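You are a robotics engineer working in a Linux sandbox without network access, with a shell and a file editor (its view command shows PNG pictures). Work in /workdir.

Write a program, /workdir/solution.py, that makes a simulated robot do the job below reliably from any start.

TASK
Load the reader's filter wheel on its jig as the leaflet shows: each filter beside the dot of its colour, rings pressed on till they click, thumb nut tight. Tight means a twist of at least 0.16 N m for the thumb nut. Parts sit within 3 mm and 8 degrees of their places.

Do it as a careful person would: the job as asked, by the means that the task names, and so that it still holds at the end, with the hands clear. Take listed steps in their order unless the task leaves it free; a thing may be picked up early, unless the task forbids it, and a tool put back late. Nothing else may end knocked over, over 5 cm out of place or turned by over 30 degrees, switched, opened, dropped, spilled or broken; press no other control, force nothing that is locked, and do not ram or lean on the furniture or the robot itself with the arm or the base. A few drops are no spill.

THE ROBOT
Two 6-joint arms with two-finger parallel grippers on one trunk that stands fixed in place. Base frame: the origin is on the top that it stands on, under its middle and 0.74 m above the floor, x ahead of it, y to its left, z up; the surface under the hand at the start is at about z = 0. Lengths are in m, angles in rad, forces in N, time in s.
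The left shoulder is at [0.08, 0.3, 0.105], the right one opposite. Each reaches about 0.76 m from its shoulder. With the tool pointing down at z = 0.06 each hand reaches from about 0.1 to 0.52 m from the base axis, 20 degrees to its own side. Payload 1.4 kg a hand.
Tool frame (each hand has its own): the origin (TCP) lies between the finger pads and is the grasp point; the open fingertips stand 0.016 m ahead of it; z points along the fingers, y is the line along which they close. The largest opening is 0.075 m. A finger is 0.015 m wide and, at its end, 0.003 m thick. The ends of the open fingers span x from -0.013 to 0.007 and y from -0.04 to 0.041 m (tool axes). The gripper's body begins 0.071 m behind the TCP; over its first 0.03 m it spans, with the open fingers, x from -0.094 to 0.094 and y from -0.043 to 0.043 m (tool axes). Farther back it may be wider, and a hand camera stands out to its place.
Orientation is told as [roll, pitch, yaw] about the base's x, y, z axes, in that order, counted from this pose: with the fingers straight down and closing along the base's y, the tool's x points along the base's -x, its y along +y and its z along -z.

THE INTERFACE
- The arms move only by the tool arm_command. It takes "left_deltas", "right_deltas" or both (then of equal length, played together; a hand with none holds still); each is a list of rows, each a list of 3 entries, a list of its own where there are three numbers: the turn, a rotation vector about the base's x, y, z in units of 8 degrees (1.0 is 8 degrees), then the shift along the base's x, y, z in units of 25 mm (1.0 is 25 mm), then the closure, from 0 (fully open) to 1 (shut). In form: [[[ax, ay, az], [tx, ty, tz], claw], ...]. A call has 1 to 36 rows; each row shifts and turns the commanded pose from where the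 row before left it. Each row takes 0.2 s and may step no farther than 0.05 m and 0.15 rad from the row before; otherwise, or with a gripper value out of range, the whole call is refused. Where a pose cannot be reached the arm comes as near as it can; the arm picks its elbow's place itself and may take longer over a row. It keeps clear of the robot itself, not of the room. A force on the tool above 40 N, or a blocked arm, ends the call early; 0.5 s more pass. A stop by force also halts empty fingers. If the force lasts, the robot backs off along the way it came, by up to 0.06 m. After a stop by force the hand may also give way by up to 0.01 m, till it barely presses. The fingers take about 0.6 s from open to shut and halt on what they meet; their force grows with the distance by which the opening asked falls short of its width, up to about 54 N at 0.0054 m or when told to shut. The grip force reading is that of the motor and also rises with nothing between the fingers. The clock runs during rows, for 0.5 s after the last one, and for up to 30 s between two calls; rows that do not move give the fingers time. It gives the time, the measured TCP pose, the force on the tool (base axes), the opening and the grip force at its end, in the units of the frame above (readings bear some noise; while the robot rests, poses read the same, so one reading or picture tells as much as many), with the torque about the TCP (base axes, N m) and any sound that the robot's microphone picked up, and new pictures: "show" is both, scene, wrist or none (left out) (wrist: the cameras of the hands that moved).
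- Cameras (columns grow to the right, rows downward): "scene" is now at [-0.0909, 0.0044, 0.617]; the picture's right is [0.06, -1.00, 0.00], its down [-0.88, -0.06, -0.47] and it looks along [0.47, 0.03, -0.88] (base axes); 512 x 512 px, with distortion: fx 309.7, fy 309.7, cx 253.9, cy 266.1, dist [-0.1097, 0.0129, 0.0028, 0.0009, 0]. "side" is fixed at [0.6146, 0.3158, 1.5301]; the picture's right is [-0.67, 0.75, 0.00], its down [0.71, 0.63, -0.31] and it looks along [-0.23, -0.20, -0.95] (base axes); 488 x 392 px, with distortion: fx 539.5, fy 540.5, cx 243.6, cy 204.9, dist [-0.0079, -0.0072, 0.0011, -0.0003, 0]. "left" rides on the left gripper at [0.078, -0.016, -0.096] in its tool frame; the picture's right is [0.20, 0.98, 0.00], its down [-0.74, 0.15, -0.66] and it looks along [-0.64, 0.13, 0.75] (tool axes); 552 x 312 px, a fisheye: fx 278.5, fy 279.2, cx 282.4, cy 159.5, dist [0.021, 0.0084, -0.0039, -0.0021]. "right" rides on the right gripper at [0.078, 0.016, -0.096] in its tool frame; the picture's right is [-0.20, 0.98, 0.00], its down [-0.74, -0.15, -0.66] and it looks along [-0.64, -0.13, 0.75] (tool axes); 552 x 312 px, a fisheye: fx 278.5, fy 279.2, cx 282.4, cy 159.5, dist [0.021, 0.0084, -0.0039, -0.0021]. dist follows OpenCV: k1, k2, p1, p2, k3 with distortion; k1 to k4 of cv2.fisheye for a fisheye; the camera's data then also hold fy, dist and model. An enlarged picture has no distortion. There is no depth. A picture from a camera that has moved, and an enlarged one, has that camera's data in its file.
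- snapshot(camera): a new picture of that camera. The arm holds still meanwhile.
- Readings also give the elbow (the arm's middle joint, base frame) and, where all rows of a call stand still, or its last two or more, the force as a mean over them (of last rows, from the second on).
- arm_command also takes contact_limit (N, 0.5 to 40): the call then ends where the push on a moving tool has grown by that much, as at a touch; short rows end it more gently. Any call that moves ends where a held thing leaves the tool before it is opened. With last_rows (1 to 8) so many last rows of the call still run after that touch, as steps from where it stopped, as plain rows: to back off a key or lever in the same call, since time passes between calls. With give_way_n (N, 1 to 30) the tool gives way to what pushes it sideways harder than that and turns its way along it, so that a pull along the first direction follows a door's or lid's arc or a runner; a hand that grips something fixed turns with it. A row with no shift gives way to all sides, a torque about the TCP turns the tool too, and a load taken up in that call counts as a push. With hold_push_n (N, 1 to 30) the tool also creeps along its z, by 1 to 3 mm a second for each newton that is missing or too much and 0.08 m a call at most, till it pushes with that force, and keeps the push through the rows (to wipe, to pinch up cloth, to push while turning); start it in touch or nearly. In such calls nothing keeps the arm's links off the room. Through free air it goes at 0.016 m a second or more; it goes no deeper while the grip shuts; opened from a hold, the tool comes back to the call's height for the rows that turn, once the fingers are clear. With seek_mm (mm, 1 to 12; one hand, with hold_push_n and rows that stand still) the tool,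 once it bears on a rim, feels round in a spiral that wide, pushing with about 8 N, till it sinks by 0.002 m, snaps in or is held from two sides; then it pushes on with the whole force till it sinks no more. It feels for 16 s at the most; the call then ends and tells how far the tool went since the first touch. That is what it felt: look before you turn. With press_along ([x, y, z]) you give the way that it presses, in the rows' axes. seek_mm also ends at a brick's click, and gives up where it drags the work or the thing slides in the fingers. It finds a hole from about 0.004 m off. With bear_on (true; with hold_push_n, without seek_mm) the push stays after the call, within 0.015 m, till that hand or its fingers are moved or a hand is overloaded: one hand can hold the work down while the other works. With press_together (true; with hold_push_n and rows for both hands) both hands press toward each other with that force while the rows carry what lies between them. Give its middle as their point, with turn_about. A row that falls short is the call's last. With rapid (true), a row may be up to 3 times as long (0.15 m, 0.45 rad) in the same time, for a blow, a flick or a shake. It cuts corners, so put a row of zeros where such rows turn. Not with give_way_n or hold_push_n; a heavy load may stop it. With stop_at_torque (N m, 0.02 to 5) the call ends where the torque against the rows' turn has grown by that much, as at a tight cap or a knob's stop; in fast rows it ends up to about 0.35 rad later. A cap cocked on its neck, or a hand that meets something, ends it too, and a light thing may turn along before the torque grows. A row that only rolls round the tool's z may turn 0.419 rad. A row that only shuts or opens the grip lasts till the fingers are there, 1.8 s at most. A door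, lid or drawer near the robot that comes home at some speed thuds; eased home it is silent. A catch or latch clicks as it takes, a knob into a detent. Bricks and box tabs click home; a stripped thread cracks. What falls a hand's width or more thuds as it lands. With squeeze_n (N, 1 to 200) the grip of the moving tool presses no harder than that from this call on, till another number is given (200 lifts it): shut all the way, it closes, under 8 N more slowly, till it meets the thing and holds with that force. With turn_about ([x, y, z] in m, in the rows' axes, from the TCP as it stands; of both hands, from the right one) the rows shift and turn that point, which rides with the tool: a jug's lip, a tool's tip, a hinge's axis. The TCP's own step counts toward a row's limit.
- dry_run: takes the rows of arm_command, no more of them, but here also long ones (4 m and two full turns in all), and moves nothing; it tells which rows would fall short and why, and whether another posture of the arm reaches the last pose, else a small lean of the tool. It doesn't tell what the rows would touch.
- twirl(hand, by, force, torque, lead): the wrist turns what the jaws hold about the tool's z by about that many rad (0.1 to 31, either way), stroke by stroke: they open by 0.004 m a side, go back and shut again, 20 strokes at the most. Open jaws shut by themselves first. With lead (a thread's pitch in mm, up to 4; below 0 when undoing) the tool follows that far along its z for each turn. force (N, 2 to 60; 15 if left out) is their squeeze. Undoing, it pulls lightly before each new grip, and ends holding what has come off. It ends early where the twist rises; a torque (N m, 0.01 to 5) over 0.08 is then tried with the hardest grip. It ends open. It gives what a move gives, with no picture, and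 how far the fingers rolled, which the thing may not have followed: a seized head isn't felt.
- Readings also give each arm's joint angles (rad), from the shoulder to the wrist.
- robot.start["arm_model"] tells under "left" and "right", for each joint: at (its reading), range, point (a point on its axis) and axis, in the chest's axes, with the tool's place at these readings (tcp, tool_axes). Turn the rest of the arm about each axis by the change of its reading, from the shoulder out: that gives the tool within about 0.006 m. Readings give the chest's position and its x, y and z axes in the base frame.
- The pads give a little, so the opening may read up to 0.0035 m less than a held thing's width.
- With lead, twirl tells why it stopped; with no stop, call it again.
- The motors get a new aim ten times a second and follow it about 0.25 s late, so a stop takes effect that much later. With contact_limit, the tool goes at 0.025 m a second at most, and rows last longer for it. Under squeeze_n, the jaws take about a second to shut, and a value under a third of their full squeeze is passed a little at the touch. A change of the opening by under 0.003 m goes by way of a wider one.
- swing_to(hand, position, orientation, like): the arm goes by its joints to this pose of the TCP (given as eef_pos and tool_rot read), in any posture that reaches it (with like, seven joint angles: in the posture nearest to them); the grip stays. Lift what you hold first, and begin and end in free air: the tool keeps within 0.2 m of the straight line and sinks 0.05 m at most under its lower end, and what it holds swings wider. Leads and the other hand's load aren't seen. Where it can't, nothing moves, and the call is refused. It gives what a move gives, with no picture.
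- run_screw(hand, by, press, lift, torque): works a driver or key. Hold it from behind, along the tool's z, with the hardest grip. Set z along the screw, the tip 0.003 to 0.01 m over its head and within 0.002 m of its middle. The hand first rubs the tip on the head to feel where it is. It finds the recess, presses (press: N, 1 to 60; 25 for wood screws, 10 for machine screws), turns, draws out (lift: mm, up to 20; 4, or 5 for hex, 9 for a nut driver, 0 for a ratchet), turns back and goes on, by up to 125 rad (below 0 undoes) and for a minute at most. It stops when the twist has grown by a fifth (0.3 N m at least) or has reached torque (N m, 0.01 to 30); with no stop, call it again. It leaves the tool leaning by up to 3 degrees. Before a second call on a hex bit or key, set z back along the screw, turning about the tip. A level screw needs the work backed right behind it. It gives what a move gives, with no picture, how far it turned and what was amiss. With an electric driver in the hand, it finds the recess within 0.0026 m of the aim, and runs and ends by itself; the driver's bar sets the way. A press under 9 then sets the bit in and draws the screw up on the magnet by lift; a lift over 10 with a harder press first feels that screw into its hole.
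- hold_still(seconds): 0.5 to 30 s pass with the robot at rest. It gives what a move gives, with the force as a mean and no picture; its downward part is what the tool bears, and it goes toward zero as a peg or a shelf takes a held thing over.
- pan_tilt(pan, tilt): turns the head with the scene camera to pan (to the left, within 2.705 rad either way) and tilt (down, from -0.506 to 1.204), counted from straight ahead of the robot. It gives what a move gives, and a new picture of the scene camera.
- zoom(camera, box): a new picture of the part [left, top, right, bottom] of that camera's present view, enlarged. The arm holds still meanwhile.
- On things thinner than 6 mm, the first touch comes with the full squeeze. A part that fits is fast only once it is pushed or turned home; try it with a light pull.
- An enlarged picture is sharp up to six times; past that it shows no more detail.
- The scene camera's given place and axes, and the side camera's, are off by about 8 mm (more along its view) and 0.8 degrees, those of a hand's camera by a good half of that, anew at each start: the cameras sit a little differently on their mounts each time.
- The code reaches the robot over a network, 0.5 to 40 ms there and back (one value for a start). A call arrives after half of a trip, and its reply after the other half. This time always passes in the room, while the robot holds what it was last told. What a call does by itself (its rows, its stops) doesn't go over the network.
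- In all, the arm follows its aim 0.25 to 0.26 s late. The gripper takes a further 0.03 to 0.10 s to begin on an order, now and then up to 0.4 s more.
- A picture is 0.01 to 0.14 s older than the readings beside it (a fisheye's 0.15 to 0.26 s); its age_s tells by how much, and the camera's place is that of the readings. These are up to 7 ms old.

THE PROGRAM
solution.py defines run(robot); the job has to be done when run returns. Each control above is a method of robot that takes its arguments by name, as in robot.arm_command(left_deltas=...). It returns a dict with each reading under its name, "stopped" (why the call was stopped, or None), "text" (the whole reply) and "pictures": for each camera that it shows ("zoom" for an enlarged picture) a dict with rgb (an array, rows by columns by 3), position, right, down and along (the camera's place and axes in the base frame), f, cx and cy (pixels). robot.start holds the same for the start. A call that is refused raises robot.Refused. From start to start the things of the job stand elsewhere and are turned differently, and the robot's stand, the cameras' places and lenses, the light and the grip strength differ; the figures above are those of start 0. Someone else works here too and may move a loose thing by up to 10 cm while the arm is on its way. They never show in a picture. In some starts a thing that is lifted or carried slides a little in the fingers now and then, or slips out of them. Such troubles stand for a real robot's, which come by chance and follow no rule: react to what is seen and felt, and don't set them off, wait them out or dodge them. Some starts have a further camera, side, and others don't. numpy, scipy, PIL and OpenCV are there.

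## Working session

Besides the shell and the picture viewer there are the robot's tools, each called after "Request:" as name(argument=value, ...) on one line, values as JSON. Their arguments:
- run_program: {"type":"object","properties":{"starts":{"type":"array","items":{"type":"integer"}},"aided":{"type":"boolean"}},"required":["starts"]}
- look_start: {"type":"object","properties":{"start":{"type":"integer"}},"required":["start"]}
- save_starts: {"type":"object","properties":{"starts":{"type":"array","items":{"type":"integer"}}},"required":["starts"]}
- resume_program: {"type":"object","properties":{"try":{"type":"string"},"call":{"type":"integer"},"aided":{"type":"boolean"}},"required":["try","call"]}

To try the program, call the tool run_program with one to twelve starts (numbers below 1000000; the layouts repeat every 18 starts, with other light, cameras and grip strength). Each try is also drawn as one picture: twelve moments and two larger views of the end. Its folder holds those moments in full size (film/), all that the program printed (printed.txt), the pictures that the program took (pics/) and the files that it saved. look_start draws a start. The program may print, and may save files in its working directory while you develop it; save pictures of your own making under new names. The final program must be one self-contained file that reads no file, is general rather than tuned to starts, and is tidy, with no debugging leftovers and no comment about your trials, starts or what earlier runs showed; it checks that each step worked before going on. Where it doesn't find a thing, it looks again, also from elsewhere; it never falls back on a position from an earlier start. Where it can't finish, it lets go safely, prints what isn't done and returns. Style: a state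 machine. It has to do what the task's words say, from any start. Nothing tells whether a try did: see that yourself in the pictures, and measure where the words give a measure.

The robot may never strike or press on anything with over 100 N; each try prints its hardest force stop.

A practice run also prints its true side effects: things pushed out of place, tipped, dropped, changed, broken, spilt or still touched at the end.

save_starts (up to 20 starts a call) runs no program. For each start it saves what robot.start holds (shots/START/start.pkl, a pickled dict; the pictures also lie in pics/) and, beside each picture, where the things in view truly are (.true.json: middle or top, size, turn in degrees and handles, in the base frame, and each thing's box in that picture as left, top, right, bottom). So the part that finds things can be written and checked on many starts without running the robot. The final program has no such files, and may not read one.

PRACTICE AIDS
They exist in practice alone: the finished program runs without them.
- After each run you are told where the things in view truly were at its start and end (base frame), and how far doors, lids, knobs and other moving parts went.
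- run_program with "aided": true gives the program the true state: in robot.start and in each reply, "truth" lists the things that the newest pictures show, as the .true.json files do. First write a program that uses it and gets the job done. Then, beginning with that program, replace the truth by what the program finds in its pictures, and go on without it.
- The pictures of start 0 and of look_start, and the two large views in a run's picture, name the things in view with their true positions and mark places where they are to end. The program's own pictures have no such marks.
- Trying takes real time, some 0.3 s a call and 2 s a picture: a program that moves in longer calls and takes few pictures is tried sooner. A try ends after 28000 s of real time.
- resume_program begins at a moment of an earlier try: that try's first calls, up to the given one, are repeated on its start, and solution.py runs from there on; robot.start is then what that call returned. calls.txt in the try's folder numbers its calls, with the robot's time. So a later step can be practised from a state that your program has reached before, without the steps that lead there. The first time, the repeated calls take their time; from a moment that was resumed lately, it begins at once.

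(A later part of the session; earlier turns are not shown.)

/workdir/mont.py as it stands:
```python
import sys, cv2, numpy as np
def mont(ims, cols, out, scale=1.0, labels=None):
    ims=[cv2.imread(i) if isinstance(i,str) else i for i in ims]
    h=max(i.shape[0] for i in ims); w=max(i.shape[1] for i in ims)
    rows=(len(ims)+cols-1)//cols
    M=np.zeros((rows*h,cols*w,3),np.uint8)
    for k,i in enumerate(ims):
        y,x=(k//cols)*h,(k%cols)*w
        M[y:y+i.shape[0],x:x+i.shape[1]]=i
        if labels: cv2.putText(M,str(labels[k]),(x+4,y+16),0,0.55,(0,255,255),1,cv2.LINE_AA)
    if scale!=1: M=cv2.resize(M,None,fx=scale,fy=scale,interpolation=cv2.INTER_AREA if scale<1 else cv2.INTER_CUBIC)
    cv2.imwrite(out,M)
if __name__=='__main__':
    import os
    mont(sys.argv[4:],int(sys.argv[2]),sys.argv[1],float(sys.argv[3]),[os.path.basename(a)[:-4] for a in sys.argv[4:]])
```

View /workdir/tmp/a.png

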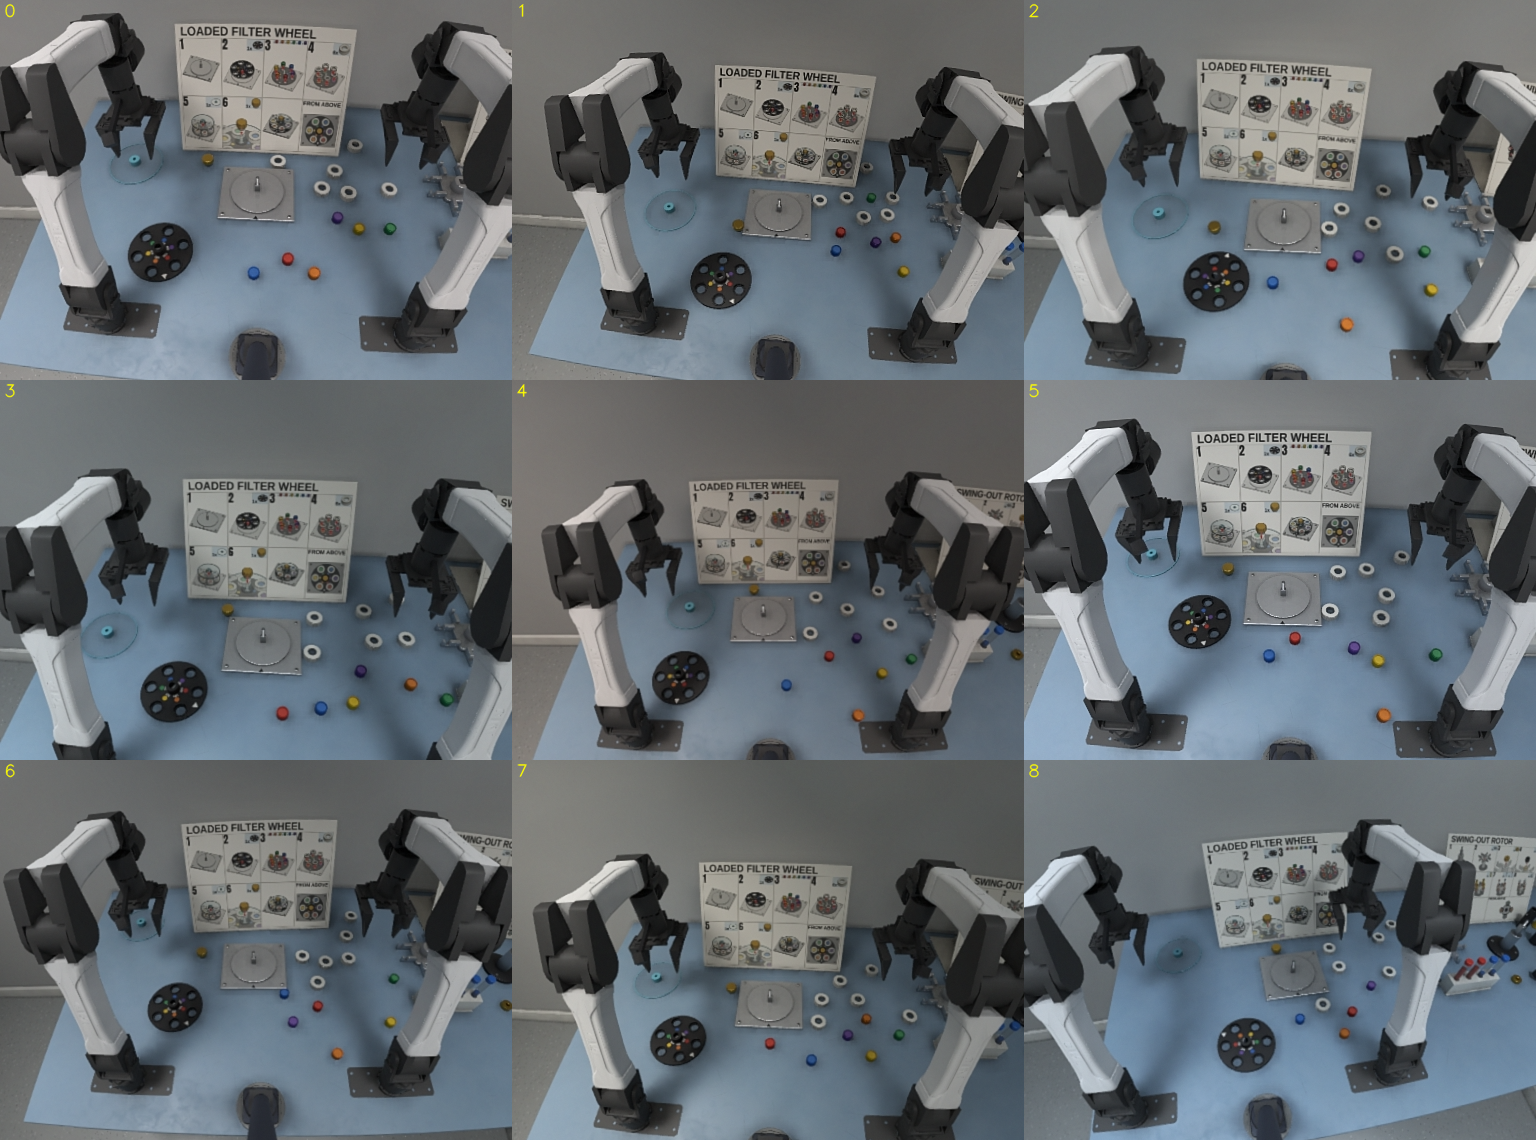

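View /workdir/tmp/b.png

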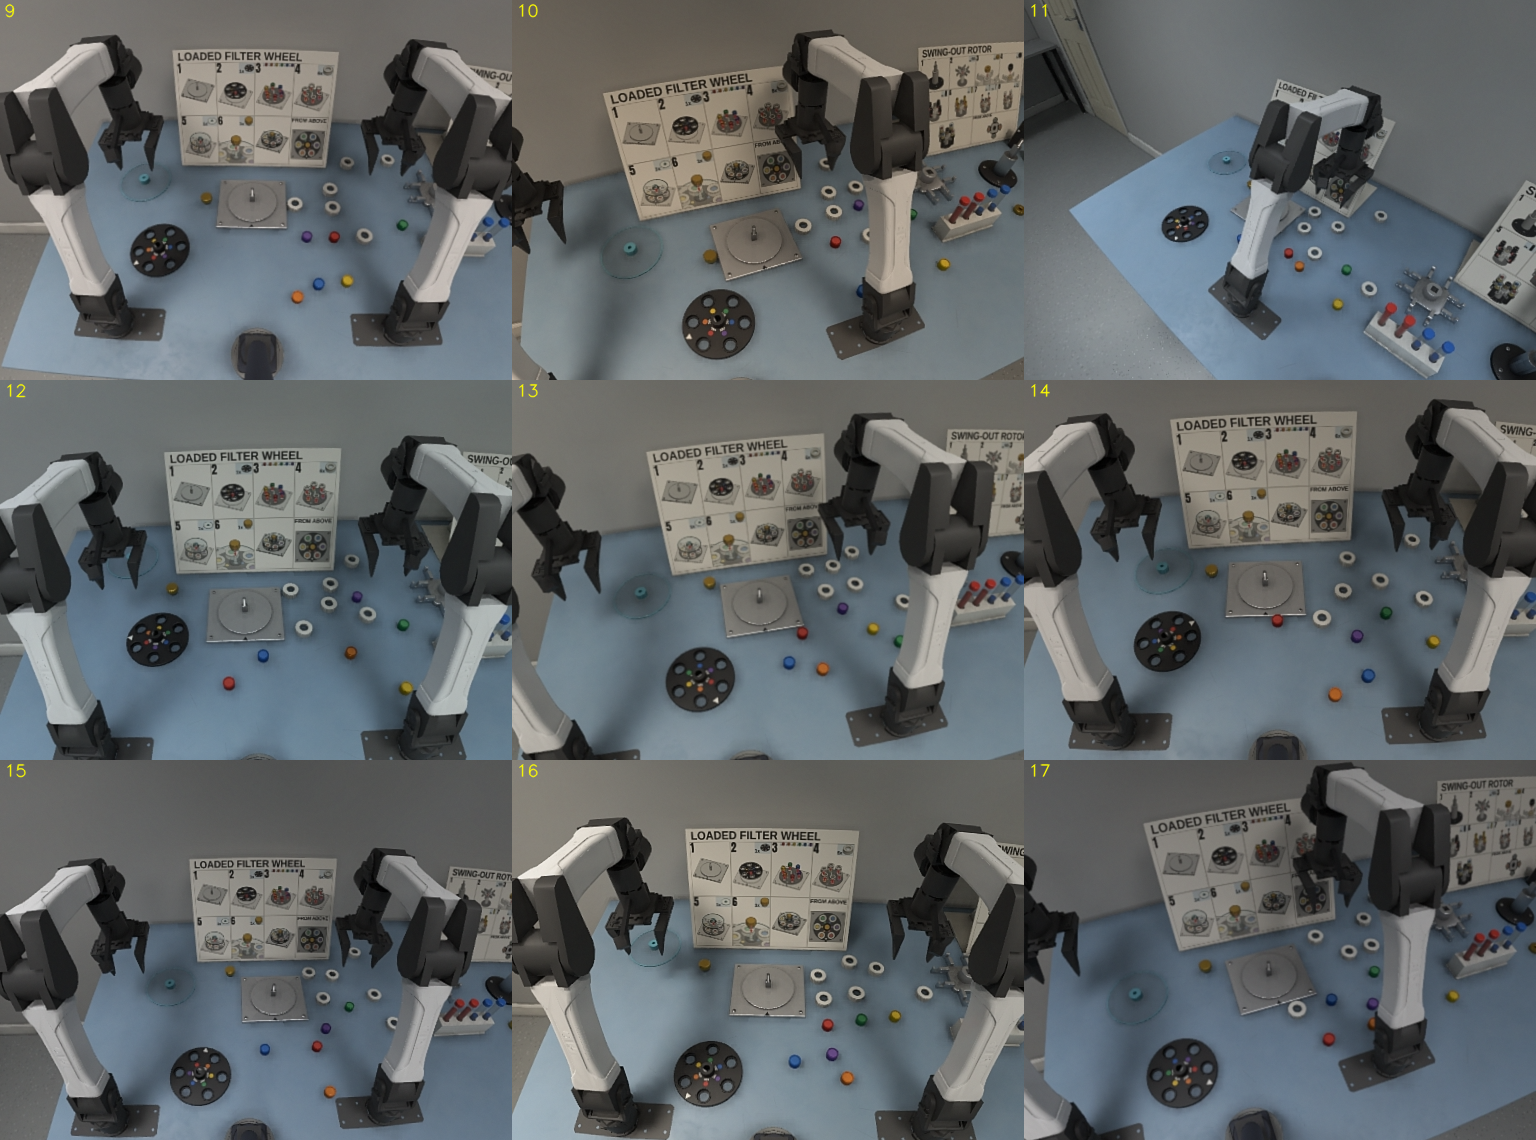

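```bash
cd /workdir; python3 - <<'EOF'
import pickle, cv2, numpy as np, json, glob
import matplotlib
EOF
python3 - <<'EOF'
import pickle, cv2, numpy as np, json, glob
from mont import mont
ims=[]
for s in range(18):
    T={}
    for f in glob.glob(f'/workdir/shots/{s}/pics/*.true.json'):
        for t in json.load(open(f))['things']:
            T[(t['name'],tuple(t['centre']))]=t
    print(s, '; '.join(f"{k[0].replace('retaining ','').replace(' filter','')} {k[1][0]:.2f},{k[1][1]:.2f}"+(f" yaw{T[k]['yaw']}" if 'wheel' in k[0] else '') for k in sorted(T) if not any(w in k[0] for w in ('tube','bucket','cap','washer','wing','hub','lock'))))
    im=np.full((300,480,3),255,np.uint8)
    P=lambda x,y:(int(240-y*280),int(270-x*280))
    for y in (.3,-.3):
        cv2.circle(im,P(.06,y),8,(0,0,0),-1); cv2.circle(im,P(.06,y),int(.5*280),(200,200,200),1)
    for k,t in T.items():
        c={'filter wheel':(0,0,0),'dust cover':(200,200,0),'thumb nut':(0,160,200),'retaining ring':(120,120,120)}.get(k[0],(0,0,255) if 'filter' in k[0] else (255,0,255))
        cv2.circle(im,P(*k[1][:2]),int(t['size'][0]*140),c,1)
    ims.append(im)
mont(ims,4,'/workdir/tmp/a.png',0.8,list(range(18)))
print({k[0]:t['size'] for k,t in T.items()})
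EOF
```

```text
0 blue 0.17,0.02; dust cover 0.47,0.35; filter wheel 0.21,0.23 yaw-70.0; green 0.30,-0.29; orange 0.18,-0.11; purple 0.32,-0.17; red 0.21,-0.06; ring 0.40,-0.20; ring 0.41,-0.14; ring 0.42,-0.31; ring 0.47,-0.17; ring 0.49,-0.03; ring 0.56,-0.24; thumb nut 0.48,0.15; yellow 0.30,-0.22
1 blue 0.28,-0.13; dust cover 0.37,0.33; filter wheel 0.18,0.14 yaw-55.0; green 0.47,-0.24; orange 0.34,-0.29; purple 0.32,-0.24; red 0.34,-0.15; ring 0.39,-0.21; ring 0.41,-0.28; ring 0.44,-0.09; ring 0.46,-0.17; ring 0.47,-0.31; ring 0.59,-0.24; thumb nut 0.33,0.12; yellow 0.24,-0.30
2 blue 0.23,0.04; dust cover 0.40,0.34; filter wheel 0.23,0.16 yaw76.0; green 0.32,-0.31; orange 0.14,-0.12; purple 0.30,-0.15; red 0.28,-0.09; ring 0.31,-0.24; ring 0.38,-0.09; ring 0.40,-0.20; ring 0.44,-0.12; ring 0.48,-0.36; ring 0.51,-0.24; thumb nut 0.36,0.19; yellow 0.22,-0.31
3 blue 0.23,-0.11; dust cover 0.40,0.41; filter wheel 0.25,0.20 yaw-33.0; green 0.26,-0.38; orange 0.29,-0.31; purple 0.32,-0.20; red 0.21,-0.03; ring 0.36,-0.09; ring 0.41,-0.24; ring 0.42,-0.32; ring 0.47,-0.10; ring 0.50,-0.23; ring 0.56,-0.33; thumb nut 0.48,0.12; yellow 0.24,-0.17
4 blue 0.18,-0.04; dust cover 0.42,0.24; filter wheel 0.20,0.23 yaw-87.0; green 0.25,-0.37; orange 0.11,-0.20; purple 0.32,-0.23; red 0.26,-0.15; ring 0.33,-0.11; ring 0.36,-0.34; ring 0.41,-0.22; ring 0.46,-0.14; ring 0.48,-0.33; ring 0.60,-0.24; thumb nut 0.49,0.05; yellow 0.21,-0.28
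5 blue 0.23,0.05; dust cover 0.52,0.38; filter wheel 0.32,0.21 yaw-72.0; green 0.24,-0.32; orange 0.10,-0.18; purple 0.25,-0.14; red 0.27,-0.01; ring 0.33,-0.21; ring 0.34,-0.09; ring 0.40,-0.23; ring 0.47,-0.12; ring 0.48,-0.19; ring 0.53,-0.29; thumb nut 0.47,0.16; yellow 0.22,-0.19
6 blue 0.29,-0.06; dust cover 0.56,0.39; filter wheel 0.25,0.23 yaw-52.0; green 0.34,-0.37; orange 0.12,-0.18; purple 0.21,-0.08; red 0.25,-0.15; ring 0.32,-0.15; ring 0.40,-0.18; ring 0.41,-0.25; ring 0.41,-0.12; ring 0.50,-0.26; ring 0.58,-0.29; thumb nut 0.42,0.17; yellow 0.21,-0.33
7 blue 0.22,-0.09; dust cover 0.46,0.37; filter wheel 0.26,0.25 yaw-42.0; green 0.30,-0.32; orange 0.34,-0.24; purple 0.29,-0.18; red 0.26,0.01; ring 0.33,-0.11; ring 0.36,-0.36; ring 0.40,-0.12; ring 0.41,-0.23; ring 0.47,-0.18; ring 0.53,-0.28; thumb nut 0.43,0.13; yellow 0.24,-0.24
8 blue 0.23,-0.12; dust cover 0.53,0.21; filter wheel 0.19,0.03 yaw148.0; green 0.38,-0.52; orange 0.17,-0.22; purple 0.31,-0.34; red 0.23,-0.26; ring 0.27,-0.19; ring 0.35,-0.42; ring 0.39,-0.27; ring 0.47,-0.26; ring 0.49,-0.44; ring 0.55,-0.51; thumb nut 0.48,-0.10; wheel leaflet 0.63,-0.13 yaw-89.0; yellow 0.21,-0.42
9 blue 0.16,-0.14; dust cover 0.46,0.33; filter wheel 0.24,0.24 yaw-141.0; green 0.33,-0.37; orange 0.13,-0.09; purple 0.28,-0.12; red 0.28,-0.18; ring 0.29,-0.26; ring 0.37,-0.19; ring 0.38,-0.09; ring 0.44,-0.19; ring 0.54,-0.26; ring 0.56,-0.38; thumb nut 0.39,0.14; yellow 0.17,-0.20
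10 blue 0.14,-0.31; dust cover 0.41,0.15; filter wheel 0.17,-0.00 yaw-169.0; green 0.29,-0.53; orange 0.18,-0.42; purple 0.36,-0.41; red 0.27,-0.31; ring 0.26,-0.40; ring 0.34,-0.25; ring 0.36,-0.34; ring 0.42,-0.44; ring 0.42,-0.36; ring 0.53,-0.40; thumb nut 0.32,-0.02; wheel leaflet 0.57,-0.10 yaw-94.0; yellow 0.14,-0.52
11 blue 0.20,0.45; dust cover 0.42,0.76; filter wheel 0.13,0.63 yaw-60.0; green 0.31,0.16; orange 0.23,0.26; purple 0.19,0.35; red 0.25,0.31; ring 0.29,0.26; ring 0.30,0.09; ring 0.35,0.33; ring 0.42,0.26; ring 0.42,0.35; ring 0.54,0.19; rotor leaflet 0.57,-0.29; thumb nut 0.38,0.58; yellow 0.21,0.12
12 blue 0.27,-0.02; dust cover 0.60,0.34; filter wheel 0.32,0.22 yaw178.0; green 0.34,-0.35; orange 0.27,-0.21; purple 0.42,-0.26; red 0.20,0.06; ring 0.33,-0.12; ring 0.37,-0.27; ring 0.40,-0.18; ring 0.45,-0.10; ring 0.47,-0.20; ring 0.55,-0.27; thumb nut 0.47,0.20; yellow 0.18,-0.31
13 blue 0.22,-0.12; dust cover 0.47,0.21; filter wheel 0.22,0.07 yaw-63.0; green 0.23,-0.37; orange 0.19,-0.18; purple 0.34,-0.27; red 0.29,-0.16; ring 0.33,-0.43; ring 0.39,-0.25; ring 0.40,-0.33; ring 0.47,-0.22; ring 0.47,-0.29; ring 0.52,-0.36; thumb nut 0.47,0.03; yellow 0.27,-0.32
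14 blue 0.16,-0.18; dust cover 0.45,0.27; filter wheel 0.25,0.23 yaw39.0; green 0.31,-0.25; orange 0.12,-0.11; purple 0.25,-0.17; red 0.29,-0.01; ring 0.29,-0.10; ring 0.34,-0.34; ring 0.37,-0.16; ring 0.40,-0.25; ring 0.47,-0.18; ring 0.53,-0.36; thumb nut 0.43,0.15; yellow 0.23,-0.34
15 blue 0.22,-0.05; dust cover 0.44,0.22; filter wheel 0.16,0.11 yaw82.0; green 0.34,-0.29; orange 0.11,-0.19; purple 0.28,-0.21; red 0.23,-0.18; ring 0.28,-0.40; ring 0.38,-0.22; ring 0.38,-0.38; ring 0.46,-0.27; ring 0.47,-0.20; ring 0.56,-0.36; thumb nut 0.48,0.04; yellow 0.16,-0.37
16 blue 0.19,-0.04; dust cover 0.53,0.34; filter wheel 0.17,0.14 yaw-123.0; green 0.30,-0.20; orange 0.16,-0.15; purple 0.21,-0.12; red 0.28,-0.12; ring 0.36,-0.11; ring 0.38,-0.20; ring 0.38,-0.37; ring 0.43,-0.10; ring 0.46,-0.26; ring 0.48,-0.19; thumb nut 0.45,0.19; yellow 0.31,-0.28
17 blue 0.23,-0.24; dust cover 0.39,0.18; filter wheel 0.17,0.11 yaw-39.0; green 0.27,-0.37; orange 0.15,-0.31; purple 0.19,-0.33; red 0.14,-0.20; ring 0.23,-0.16; ring 0.34,-0.34; ring 0.35,-0.40; ring 0.42,-0.28; ring 0.44,-0.43; ring 0.51,-0.50; thumb nut 0.41,0.01; wheel leaflet 0.57,-0.15 yaw-93.0; yellow 0.15,-0.52
{'filter wheel': [0.142, 0.146, 0.026], 'purple filter': [0.025, 0.024, 0.017], 'blue filter': [0.025, 0.024, 0.017], 'green filter': [0.025, 0.024, 0.017], 'yellow filter': [0.025, 0.024, 0.017], 'orange filter': [0.025, 0.024, 0.017], 'red filter': [0.025, 0.024, 0.017], 'dust cover': [0.142, 0.142, 0.017], 'retaining ring': [0.039, 0.039, 0.015], 'thumb nut': [0.03, 0.03, 0.024], 'wheel leaflet': [0.42, 0.193, 0.265]}Traceback (most recent call last):
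  File "<stdin>", line 2, in <module>
ModuleNotFoundError: No module named 'matplotlib'
```

View /workdir/tmp/a.png

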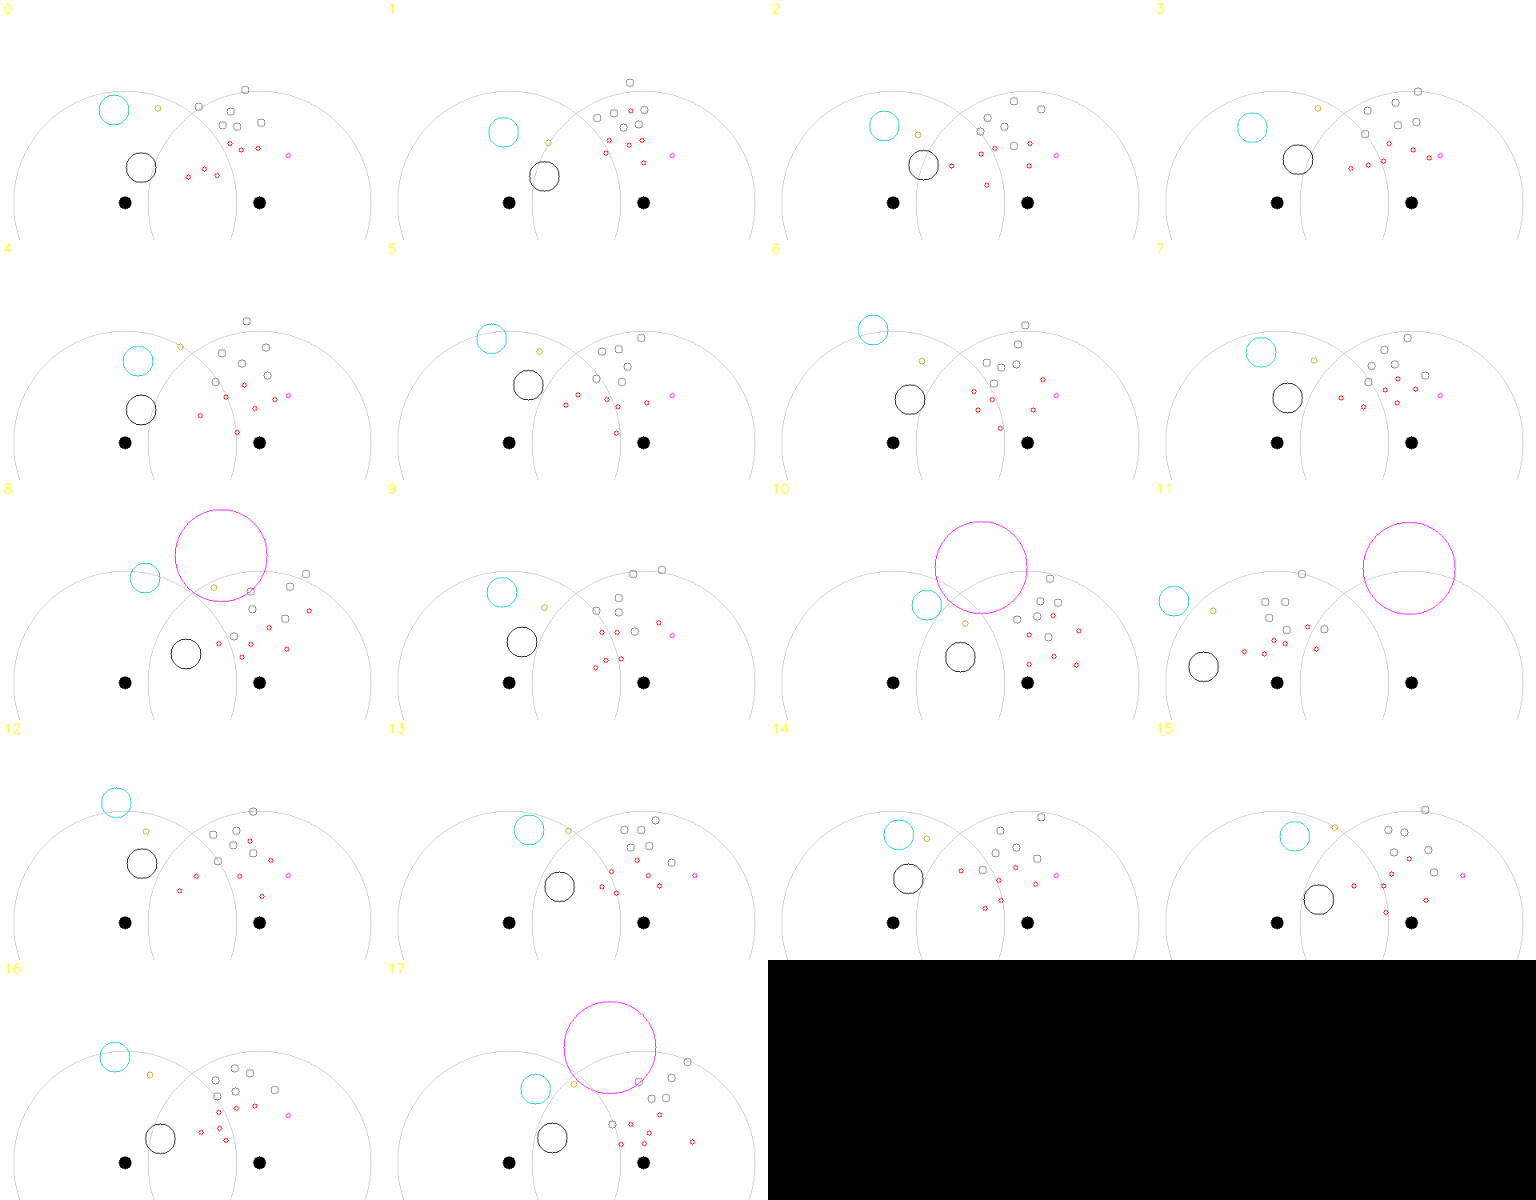

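```bash
cd /workdir; cat > kin.py <<'EOF'
import numpy as np, pickle
from scipy.spatial.transform import Rotation as Rot
R0 = np.diag([-1.,1.,-1.])
def rv(v): return Rot.from_rotvec(v).as_matrix()
def lg(R): return Rot.from_matrix(R).as_rotvec()
def rpy(r): return Rot.from_euler('xyz', r).as_matrix() @ R0
class Kin:
    def __init__(s, m, chest):
        idx=[0,1,3,4,5,6]
        s.idx=idx
        s.at=np.array(m['at'])[idx]; s.lo,s.hi=np.array(m['range'])[idx].T
        s.pt=np.array(m['point'])[idx]+chest; s.ax=np.array(m['axis'])[idx]; s.ax/=np.linalg.norm(s.ax,axis=1)[:,None]
        s.tcp=np.array(m['tcp'])+chest
        s.R=Rot.from_matrix(np.array(m['tool_axes']).T).as_matrix()
    def fk(s,q,jac=False):
        R=np.eye(3); t=np.zeros(3); A=[];P=[]
        for i in range(6):
            A.append(R@s.ax[i]); P.append(R@s.pt[i]+t)
            Ri=rv(s.ax[i]*(q[i]-s.at[i]))
            t=t+R@(s.pt[i]-Ri@s.pt[i]); R=R@Ri
        p=R@s.tcp+t; Rt=R@s.R
        if not jac: return p,Rt
        A=np.array(A);P=np.array(P)
        return p,Rt,np.vstack([np.cross(A,p-P).T,A.T])
    def ik(s,p,R,q0=None):
        q=s.at.copy() if q0 is None else np.array(q0)
        for _ in range(60):
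            pp,RR,J=s.fk(q,True)
            e=np.r_[p-pp,lg(R@RR.T)]
            if np.abs(e).max()<1e-7: break
            W=np.diag([1,1,1,.2,.2,.2])
            Jw=W@J
            d=np.linalg.solve(Jw.T@Jw+1e-6*np.eye(6),Jw.T@W@e)
            q=np.clip(q+d*min(1,0.4/np.abs(d).max()),s.lo,s.hi)
        return q,np.linalg.norm(e[:3])+0.2*np.linalg.norm(e[3:])
EOF
python3 - <<'EOF'
from kin import *
d=pickle.load(open('shots/0/start.pkl','rb'))
K=Kin(d['arm_model']['left'],np.array([0,0,.105]))
print(K.pt,K.tcp)
for tilt in (0,10,20,30):
  for z in (0.015,0.04,0.06,0.1,0.14,0.18,0.22,0.26):
    ok=[r for r in np.arange(0.03,0.75,0.005) if K.ik(np.array([0.06+r,0.3,z]),rv([0,-np.radians(tilt),0])@R0)[1]<1e-4]
    print(tilt,z,(round(min(ok),3),round(max(ok),3),len(ok)) if ok else None)
EOF
cat > dev.py <<'EOF'
import numpy as np, pickle
from kin import *
class Log:
    def __init__(s,robot):
        s.r=robot; s.log=[('start',{},robot.start)]; s.start=robot.start; s.Refused=robot.Refused
    def __getattr__(s,n):
        f=getattr(s.r,n)
        def g(**k):
            r=f(**k); s.log.append((n,k,r)); return r
        return g
    def save(s,name='log.pkl'):
        pickle.dump(s.log,open(name,'wb'))
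class Arm:
    def __init__(s,robot,side):
        s.r=robot; s.side=side; s.last=robot.start
        s.p,s.R=s.pose(); s.g=0.
    def pose(s):
        return np.array(s.last[s.side+'_eef_pos']), rpy(s.last[s.side+'_tool_rot'])
    def rows(s,p,R,n=None,g=None):
        dp=np.array(p)-s.p; w=lg(R@s.R.T)
        if g is not None: s.g=g
        if n is None: n=int(max(1,np.ceil(np.linalg.norm(dp)/0.025),np.ceil(np.linalg.norm(w)/0.12)))
        s.p=np.array(p,float); s.R=R
        return [[(w/n/np.radians(8)).tolist(),(dp/n/0.025).tolist(),s.g] for _ in range(n)]
    def send(s,rows,**k):
        k.setdefault('show','none')
        s.last=s.r.arm_command(**{s.side+'_deltas':rows},**k); return s.last
    def go(s,p,R=None,n=None,g=None,**k):
        r=s.send(s.rows(p,s.R if R is None else R,n,g),**k)
        pp,RR=s.pose()
        print(s.side,'t',r['time_s'],'cmd',np.round(s.p,4),'err mm',np.round((pp-s.p)*1e3,1),'deg',np.round(np.degrees(lg(RR@s.R.T)),2),'F',r[s.side+'_wrist_force'],r['stopped'])
        r['cmd']=(s.p.copy(),s.R.copy())
        return r
EOF
cat > solution.py <<'EOF'
import sys, os
sys.path.insert(0,'/workdir')
from dev import *
def run(robot):
    print(os.getcwd())
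    robot=Log(robot)
    a=Arm(robot,'right')
    p0=a.p.copy()
    r=a.go(p0); print(r['text'])
    a.go(p0); a.go(p0,n=10)
    for ax in range(3):
        e=np.eye(3)[ax]
        for v in [1,2,3,4,6,8,12,20,19,18,16,14,12,8,4,0,-10,0]:
            a.go(p0+e*v*1e-3)
    r=robot.dry_run(right_deltas=[[[0,0,0],[10,0,0],0]]); print(r)
    robot.save()
EOF
```

```text
[[0.06   0.3    0.0641]
 [0.08   0.2999 0.105 ]
 [0.1901 0.2995 0.345 ]
 [0.4419 0.2985 0.3596]
 [0.4819 0.2983 0.2858]
 [0.4426 0.2984 0.2503]] [0.3993 0.298  0.1191]
0 0.015 (np.float64(0.03), np.float64(0.465), 88)
0 0.04 (np.float64(0.03), np.float64(0.455), 86)
0 0.06 (np.float64(0.03), np.float64(0.44), 83)
0 0.1 (np.float64(0.035), np.float64(0.41), 76)
0 0.14 (np.float64(0.085), np.float64(0.36), 56)
0 0.18 (np.float64(0.215), np.float64(0.23), 4)
0 0.22 None
0 0.26 None
10 0.015 (np.float64(0.03), np.float64(0.51), 97)
10 0.04 (np.float64(0.03), np.float64(0.5), 95)
10 0.06 (np.float64(0.03), np.float64(0.49), 93)
10 0.1 (np.float64(0.035), np.float64(0.47), 88)
10 0.14 (np.float64(0.07), np.float64(0.44), 75)
10 0.18 (np.float64(0.12), np.float64(0.385), 54)
10 0.22 None
10 0.26 None
20 0.015 (np.float64(0.03), np.float64(0.55), 105)
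20 0.04 (np.float64(0.03), np.float64(0.545), 104)
20 0.06 (np.float64(0.03), np.float64(0.535), 102)
20 0.1 (np.float64(0.035), np.float64(0.52), 98)
20 0.14 (np.float64(0.055), np.float64(0.495), 89)
20 0.18 (np.float64(0.09), np.float64(0.465), 76)
20 0.22 (np.float64(0.135), np.float64(0.415), 57)
20 0.26 (np.float64(0.255), np.float64(0.295), 9)
30 0.015 (np.float64(0.055), np.float64(0.595), 109)
30 0.04 (np.float64(0.04), np.float64(0.59), 111)
30 0.06 (np.float64(0.03), np.float64(0.58), 111)
30 0.1 (np.float64(0.035), np.float64(0.565), 107)
30 0.14 (np.float64(0.045), np.float64(0.545), 101)
30 0.18 (np.float64(0.065), np.float64(0.515), 91)
30 0.22 (np.float64(0.095), np.float64(0.485), 79)
30 0.26 (np.float64(0.14), np.float64(0.44), 61)
```

Request:
run_program(starts=[0])

```text
start 0: the program ran to its end; ended at 45 s after 58 calls; force stops 0; side effects: none; picture: runs/003_start0/film.png
truly, at the start (base frame, m): filter wheel middle [0.215, 0.226, 0.013], turned -70.0 degrees; purple filter middle [0.323, -0.171, 0.009], turned -94.0 degrees; blue filter middle [0.172, 0.016, 0.009], turned -176.0 degrees; green filter middle [0.301, -0.293, 0.009], turned -134.0 degrees; yellow filter middle [0.296, -0.218, 0.009], turned -156.0 degrees; orange filter middle [0.179, -0.111, 0.009], turned -31.0 degrees; red filter middle [0.209, -0.055, 0.009], turned -135.0 degrees; dust cover middle [0.475, 0.35, 0.009], turned 66.0 degrees; retaining ring middle [0.406, -0.138, 0.008], turned -6.0 degrees; retaining ring middle [0.397, -0.203, 0.008], turned -101.0 degrees; retaining ring middle [0.416, -0.308, 0.008], turned -70.0 degrees; retaining ring middle [0.488, -0.029, 0.008], turned 19.0 degrees; retaining ring middle [0.466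, -0.174, 0.008], turned -5.0 degrees; retaining ring middle [0.564, -0.239, 0.008], turned -28.0 degrees; thumb nut middle [0.479, 0.153, 0.012], turned -127.0 degrees; red sample tube middle [0.268, -0.431, 0.065], turned -90.0 degrees
truly, at the end (base frame, m): filter wheel middle [0.215, 0.226, 0.013], turned -70.0 degrees; purple filter middle [0.323, -0.171, 0.009], turned -94.0 degrees; blue filter middle [0.172, 0.016, 0.009], turned -176.0 degrees; green filter middle [0.301, -0.293, 0.009], turned -134.0 degrees; yellow filter middle [0.296, -0.218, 0.009], turned -156.0 degrees; orange filter middle [0.179, -0.111, 0.009], turned -31.0 degrees; red filter middle [0.209, -0.055, 0.009], turned -135.0 degrees; dust cover middle [0.475, 0.35, 0.009], turned 66.0 degrees; retaining ring middle [0.406, -0.138, 0.008], turned -6.0 degrees; retaining ring middle [0.397, -0.203, 0.008], turned -101.0 degrees; retaining ring middle [0.416, -0.308, 0.008], turned -70.0 degrees; retaining ring middle [0.488, -0.029, 0.008], turned 19.0 degrees; retaining ring middle [0.466, -0.174, 0.008], turned -5.0 degrees; retaining ring middle [0.564, -0.239, 0.008], turned -28.0 degrees; thumb nut middle [0.479, 0.153, 0.012], turned -127.0 degrees; red sample tube middle [0.268, -0.431, 0.065], turned -90.0 degrees
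06 0.06 0.11] F [-0.6, -1.0, 0.3] None
right t 31.8 cmd [ 0.3977 -0.2978  0.1321] err mm [-0.5 -0.4 -0.8] deg [0.06 0.06 0.11] F [-1.2, -0.8, -0.5] None
right t 32.5 cmd [ 0.3977 -0.2978  0.1331] err mm [-0.3 -0.2 -1.1] deg [ 0.06  0.06 -0.  ] F [-5.6, -0.5, -2.7] None
right t 33.2 cmd [ 0.3977 -0.2978  0.1341] err mm [-0.2 -0.2 -1. ] deg [ 0.06 -0.   -0.  ] F [-0.4, 0.1, -1.1] None
right t 34.0 cmd [ 0.3977 -0.2978  0.1351] err mm [ 0.1 -0.3 -0.6] deg [ 0.06 -0.   -0.  ] F [-4.2, 0.8, -2.1] None
right t 34.7 cmd [ 0.3977 -0.2978  0.1371] err mm [ 0.6 -0.3 -0.5] deg [ 0.06 -0.11 -0.  ] F [-1.9, -0.2, -1.2] None
right t 35.5 cmd [ 0.3977 -0.2978  0.1391] err mm [-0.2 -0.4 -0.7] deg [ 0.06 -0.   -0.  ] F [-1.2, -1.0, -0.6] None
right t 36.2 cmd [ 0.3977 -0.2978  0.1431] err mm [ 0.2 -0.3 -0.1] deg [ 0.06 -0.11 -0.  ] F [-3.5, -0.1, -2.2] None
right t 37.0 cmd [ 0.3977 -0.2978  0.1511] err mm [ 0.  -0.2 -0.8] deg [ 0.06 -0.11 -0.  ] F [4.6, 0.5, 2.0] None
right t 37.7 cmd [ 0.3977 -0.2978  0.1501] err mm [ 0.  -0.2  0. ] deg [ 0.06 -0.11 -0.  ] F [1.4, -1.1, 0.3] None
right t 38.5 cmd [ 0.3977 -0.2978  0.1491] err mm [ 0.3 -0.3  0.6] deg [ 0.06 -0.11 -0.  ] F [-0.1, 0.1, 0.7] None
right t 39.2 cmd [ 0.3977 -0.2978  0.1471] err mm [ 0.1 -0.1  0. ] deg [ 0.06  0.11 -0.  ] F [2.3, 0.1, 1.5] None
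right t 40.0 cmd [ 0.3977 -0.2978  0.1451] err mm [-0.5 -0.2 -0.4] deg [ 0.06  0.17 -0.  ] F [2.8, -0.9, 0.9] None
right t 40.7 cmd [ 0.3977 -0.2978  0.1431] err mm [-0.8 -0.2 -0.5] deg [ 0.06  0.17 -0.  ] F [4.4, 0.3, 1.4] None
right t 41.5 cmd [ 0.3977 -0.2978  0.1391] err mm [-0.9 -0.1 -0.1] deg [ 0.06  0.17 -0.  ] F [-1.6, -0.4, -0.5] None
right t 42.2 cmd [ 0.3977 -0.2978  0.1351] err mm [-0.4 -0.2  0.3] deg [ 0.06 -0.   -0.  ] F [2.5, 0.3, 1.5] None
right t 43.0 cmd [ 0.3977 -0.2978  0.1311] err mm [-0.6 -0.1 -0.3] deg [ 0.06  0.17 -0.  ] F [2.0, -0.5, 1.6] None
right t 43.7 cmd [ 0.3977 -0.2978  0.1211] err mm [-0.8 -0.2 -0.4] deg [ 0.06  0.17 -0.  ] F [3.0, -0.1, 1.5] None
right t 44.5 cmd [ 0.3977 -0.2978  0.1311] err mm [ 0.   0.  -0.5] deg [-0.   -0.11  0.  ] F [-2.5, -0.5, -1.2] None
{'stopped': None, 'text': 'right hand would fall short: row 1 (row 1: joint 4 at its end (1 is at the shoulder); short by 0.211 m and 0.0 rad; no clear posture reaches the last pose from here)', 'right hand would fall short': 'row 1 (row 1: joint 4 at its end (1 is at the shoulder); short by 0.211 m and 0.0 rad; no clear posture reaches the last pose from here)', 'pictures': {}}
```

```bash
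cd /workdir; cat runs/003_start0/printed.txt; ls runs/003_start0; ls
```

```text
/workdir/runs/003_start0
right t 0.8 cmd [ 0.3977 -0.2978  0.1311] err mm [0.  0.2 0. ] deg [0. 0. 0.] F [0.6, -0.6, -0.7] None
time_s: 0.8
left_eef_pos: [0.3992, 0.2977, 0.1189]
left_tool_rot: [-0.002, -0.005, 0.004]
left_wrist_force: [-0.2, -0.2, 0.7]
left_mean force: [-0.2, 0.01, -0.03]
left_ft_torque: [0.01, -0.03, 0.01]
left_opening: 0.075
left_gripper_force: 0.2
left_joint angles: [0.003, 0.431, 0.0, 1.323, 1.382, 1.569, 0.007]
left_elbow: [0.1905, 0.2991, 0.347]
right_eef_pos: [0.3977, -0.2976, 0.1311]
right_tool_rot: [0.003, 0.002, -0.002]
right_wrist_force: [0.6, -0.6, -0.7]
right_mean force: [0.04, -0.16, 0.22]
right_ft_torque: [-0.02, -0.01, 0.0]
right_opening: 0.0751
right_gripper_force: 0.1
right_joint angles: [0.005, 0.435, 0.0, 1.271, 1.438, 1.567, 0.005]
right_elbow: [0.1914, -0.2983, 0.3412]
right joints allow a turn about the tool's z of: [2.094, -2.094]
chest position: [-0.0001, 0.0, 0.105]
chest axes: [[1.0, 0.0, 0.0], [0.0, 1.0, 0.0], [0.0, 0.0, 1.0]]
head pan, tilt: [0.063, 1.082]
right t 1.5 cmd [ 0.3977 -0.2978  0.1311] err mm [0.  0.2 0. ] deg [0. 0. 0.] F [-0.2, 0.0, -0.2] None
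right t 4.1 cmd [ 0.3977 -0.2978  0.1311] err mm [0.  0.2 0. ] deg [0. 0. 0.] F [1.1, -0.1, 0.5] None
right t 4.8 cmd [ 0.3987 -0.2978  0.1311] err mm [-0.4  0.4  0.1] deg [-0.    0.    0.11] F [-2.8, 0.1, -1.9] None
right t 5.6 cmd [ 0.3997 -0.2978  0.1311] err mm [ 0.3  0.  -0.1] deg [0. 0. 0.] F [-4.6, 0.0, -1.9] None
right t 6.3 cmd [ 0.4007 -0.2978  0.1311] err mm [0.3 0.2 0.4] deg [-0.   -0.11  0.  ] F [-2.1, 0.2, -0.8] None
right t 7.1 cmd [ 0.4017 -0.2978  0.1311] err mm [0.4 0.2 0.3] deg [-0.   -0.11  0.11] F [-4.5, 0.0, -2.0] None
right t 7.8 cmd [ 0.4037 -0.2978  0.1311] err mm [-0.1  0.8  0.8] deg [-0.   -0.11  0.11] F [-1.9, -1.0, -0.8] None
right t 8.6 cmd [ 0.4057 -0.2978  0.1311] err mm [ 0.4  0.2 -0.1] deg [-0.   -0.11  0.  ] F [-5.2, 0.1, -1.8] None
right t 9.3 cmd [ 0.4097 -0.2978  0.1311] err mm [0.  0.5 0.1] deg [-0.   -0.11  0.11] F [-3.1, 0.0, -1.4] None
right t 10.1 cmd [ 0.4177 -0.2978  0.1311] err mm [-0.6  0.3  0.5] deg [-0.   -0.11  0.  ] F [-3.4, -0.7, -1.1] None
right t 10.8 cmd [ 0.4167 -0.2978  0.1311] err mm [0.4 0.3 0.5] deg [-0.   -0.11  0.  ] F [-1.8, 1.3, -1.5] None
right t 11.6 cmd [ 0.4157 -0.2978  0.1311] err mm [-0.3  0.4 -0.9] deg [0.   0.06 0.11] F [2.7, 0.3, 1.5] None
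right t 12.3 cmd [ 0.4137 -0.2978  0.1311] err mm [-0.7  0.4 -0.4] deg [0.   0.17 0.11] F [3.2, -0.5, 0.5] None
right t 13.1 cmd [ 0.4117 -0.2978  0.1311] err mm [ 0.   0.4 -0.9] deg [0.06 0.29 0.11] F [2.8, 0.0, 1.4] None
right t 13.8 cmd [ 0.4097 -0.2978  0.1311] err mm [ 0.   0.7 -0.6] deg [0.   0.17 0.11] F [3.7, 0.8, 1.7] None
right t 14.5 cmd [ 0.4057 -0.2978  0.1311] err mm [ 0.3  0.5 -0.8] deg [0.   0.17 0.11] F [3.3, 0.5, 0.9] None
right t 15.3 cmd [ 0.4017 -0.2978  0.1311] err mm [-0.2  0.4 -0.1] deg [0.   0.17 0.11] F [3.1, 0.0, 1.6] None
right t 16.0 cmd [ 0.3977 -0.2978  0.1311] err mm [-0.1  0.5 -0.7] deg [0.   0.17 0.11] F [6.3, -0.1, 1.5] None
right t 16.8 cmd [ 0.3877 -0.2978  0.1311] err mm [ 0.  -0.1 -0.8] deg [0.   0.06 0.  ] F [3.7, -0.7, 1.4] None
right t 17.5 cmd [ 0.3977 -0.2978  0.1311] err mm [-0.2  0.4 -0.2] deg [ 0.06 -0.11 -0.  ] F [-3.3, 0.0, -2.1] None
right t 18.3 cmd [ 0.3977 -0.2968  0.1311] err mm [-0.1  0.1  0.1] deg [ 0.06 -0.11  0.11] F [-1.8, -1.5, -0.5] None
right t 19.0 cmd [ 0.3977 -0.2958  0.1311] err mm [0.1 0.  0.4] deg [ 0.06 -0.11  0.11] F [-1.8, -0.7, -0.8] None
right t 19.8 cmd [ 0.3977 -0.2948  0.1311] err mm [ 0.2 -0.3  0.5] deg [ 0.06 -0.11  0.11] F [-2.1, -0.2, -1.2] None
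right t 20.5 cmd [ 0.3977 -0.2938  0.1311] err mm [0.1 0.1 0.7] deg [ 0.06 -0.11  0.11] F [-0.7, 0.1, -0.2] None
right t 21.3 cmd [ 0.3977 -0.2918  0.1311] err mm [-0.4  0.1  0.3] deg [ 0.06 -0.    0.11] F [-0.4, -0.8, -0.9] None
right t 22.0 cmd [ 0.3977 -0.2898  0.1311] err mm [-0.1 -0.1  0. ] deg [ 0.06 -0.    0.11] F [0.6, 0.2, 0.2] None
right t 22.8 cmd [ 0.3977 -0.2858  0.1311] err mm [-0.5  0.1  0.2] deg [ 0.06 -0.    0.11] F [1.3, -0.1, 0.6] None
right t 23.5 cmd [ 0.3977 -0.2778  0.1311] err mm [-0.2 -0.3  0.3] deg [ 0.06 -0.    0.11] F [-2.4, -0.8, -1.6] None
right t 24.3 cmd [ 0.3977 -0.2788  0.1311] err mm [-0.1 -0.5  0.4] deg [ 0.06 -0.   -0.  ] F [-2.2, -0.6, -0.8] None
right t 25.0 cmd [ 0.3977 -0.2798  0.1311] err mm [-0.1  0.   0.3] deg [ 0.06 -0.   -0.  ] F [-0.8, 0.4, 0.0] None
right t 25.8 cmd [ 0.3977 -0.2818  0.1311] err mm [0.3 0.5 0.2] deg [ 0.06 -0.   -0.06] F [-1.8, 0.2, -1.5] None
right t 26.5 cmd [ 0.3977 -0.2838  0.1311] err mm [-0.6  0.5 -0.2] deg [ 0.    0.06 -0.11] F [0.8, 1.7, 0.6] None
right t 27.3 cmd [ 0.3977 -0.2858  0.1311] err mm [-0.7  0.4 -0.2] deg [ 0.    0.06 -0.11] F [1.4, 0.4, 0.3] None
right t 28.0 cmd [ 0.3977 -0.2898  0.1311] err mm [-1.2  0.8 -0.6] deg [ 0.    0.17 -0.11] F [2.4, 0.2, 0.1] None
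right t 28.8 cmd [ 0.3977 -0.2938  0.1311] err mm [-0.5  0.2 -0.3] deg [ 0.    0.06 -0.11] F [-2.7, 0.4, -0.9] None
right t 29.5 cmd [ 0.3977 -0.2978  0.1311] err mm [-0.3  0.5 -0.3] deg [ 0.    0.06 -0.11] F [2.3, 0.2, 0.8] None
right t 30.2 cmd [ 0.3977 -0.3078  0.1311] err mm [-0.3  0.4 -0.1] deg [ 0.    0.   -0.11] F [2.5, 1.4, 0.7] None
right t 31.0 cmd [ 0.3977 -0.2978  0.1311] err mm [-0.3 -0.9 -0.3] deg [0.06 0.06 0.11] F [-0.6, -1.0, 0.3] None
right t 31.8 cmd [ 0.3977 -0.2978  0.1321] err mm [-0.5 -0.4 -0.8] deg [0.06 0.06 0.11] F [-1.2, -0.8, -0.5] None
right t 32.5 cmd [ 0.3977 -0.2978  0.1331] err mm [-0.3 -0.2 -1.1] deg [ 0.06  0.06 -0.  ] F [-5.6, -0.5, -2.7] None
right t 33.2 cmd [ 0.3977 -0.2978  0.1341] err mm [-0.2 -0.2 -1. ] deg [ 0.06 -0.   -0.  ] F [-0.4, 0.1, -1.1] None
right t 34.0 cmd [ 0.3977 -0.2978  0.1351] err mm [ 0.1 -0.3 -0.6] deg [ 0.06 -0.   -0.  ] F [-4.2, 0.8, -2.1] None
right t 34.7 cmd [ 0.3977 -0.2978  0.1371] err mm [ 0.6 -0.3 -0.5] deg [ 0.06 -0.11 -0.  ] F [-1.9, -0.2, -1.2] None
right t 35.5 cmd [ 0.3977 -0.2978  0.1391] err mm [-0.2 -0.4 -0.7] deg [ 0.06 -0.   -0.  ] F [-1.2, -1.0, -0.6] None
right t 36.2 cmd [ 0.3977 -0.2978  0.1431] err mm [ 0.2 -0.3 -0.1] deg [ 0.06 -0.11 -0.  ] F [-3.5, -0.1, -2.2] None
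right t 37.0 cmd [ 0.3977 -0.2978  0.1511] err mm [ 0.  -0.2 -0.8] deg [ 0.06 -0.11 -0.  ] F [4.6, 0.5, 2.0] None
right t 37.7 cmd [ 0.3977 -0.2978  0.1501] err mm [ 0.  -0.2  0. ] deg [ 0.06 -0.11 -0.  ] F [1.4, -1.1, 0.3] None
right t 38.5 cmd [ 0.3977 -0.2978  0.1491] err mm [ 0.3 -0.3  0.6] deg [ 0.06 -0.11 -0.  ] F [-0.1, 0.1, 0.7] None
right t 39.2 cmd [ 0.3977 -0.2978  0.1471] err mm [ 0.1 -0.1  0. ] deg [ 0.06  0.11 -0.  ] F [2.3, 0.1, 1.5] None
right t 40.0 cmd [ 0.3977 -0.2978  0.1451] err mm [-0.5 -0.2 -0.4] deg [ 0.06  0.17 -0.  ] F [2.8, -0.9, 0.9] None
right t 40.7 cmd [ 0.3977 -0.2978  0.1431] err mm [-0.8 -0.2 -0.5] deg [ 0.06  0.17 -0.  ] F [4.4, 0.3, 1.4] None
right t 41.5 cmd [ 0.3977 -0.2978  0.1391] err mm [-0.9 -0.1 -0.1] deg [ 0.06  0.17 -0.  ] F [-1.6, -0.4, -0.5] None
right t 42.2 cmd [ 0.3977 -0.2978  0.1351] err mm [-0.4 -0.2  0.3] deg [ 0.06 -0.   -0.  ] F [2.5, 0.3, 1.5] None
right t 43.0 cmd [ 0.3977 -0.2978  0.1311] err mm [-0.6 -0.1 -0.3] deg [ 0.06  0.17 -0.  ] F [2.0, -0.5, 1.6] None
right t 43.7 cmd [ 0.3977 -0.2978  0.1211] err mm [-0.8 -0.2 -0.4] deg [ 0.06  0.17 -0.  ] F [3.0, -0.1, 1.5] None
right t 44.5 cmd [ 0.3977 -0.2978  0.1311] err mm [ 0.   0.  -0.5] deg [-0.   -0.11  0.  ] F [-2.5, -0.5, -1.2] None
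{'stopped': None, 'text': 'right hand would fall short: row 1 (row 1: joint 4 at its end (1 is at the shoulder); short by 0.211 m and 0.0 rad; no clear posture reaches the last pose from here)', 'right hand would fall short': 'row 1 (row 1: joint 4 at its end (1 is at the shoulder); short by 0.211 m and 0.0 rad; no clear posture reaches the last pose from here)', 'pictures': {}}
calls.txt
film
film.png
log.pkl
pics
printed.txt
solution.py
__pycache__
dev.py
kin.py
mont.py
pics
runs
shots
solution.py
start0
tmp
```

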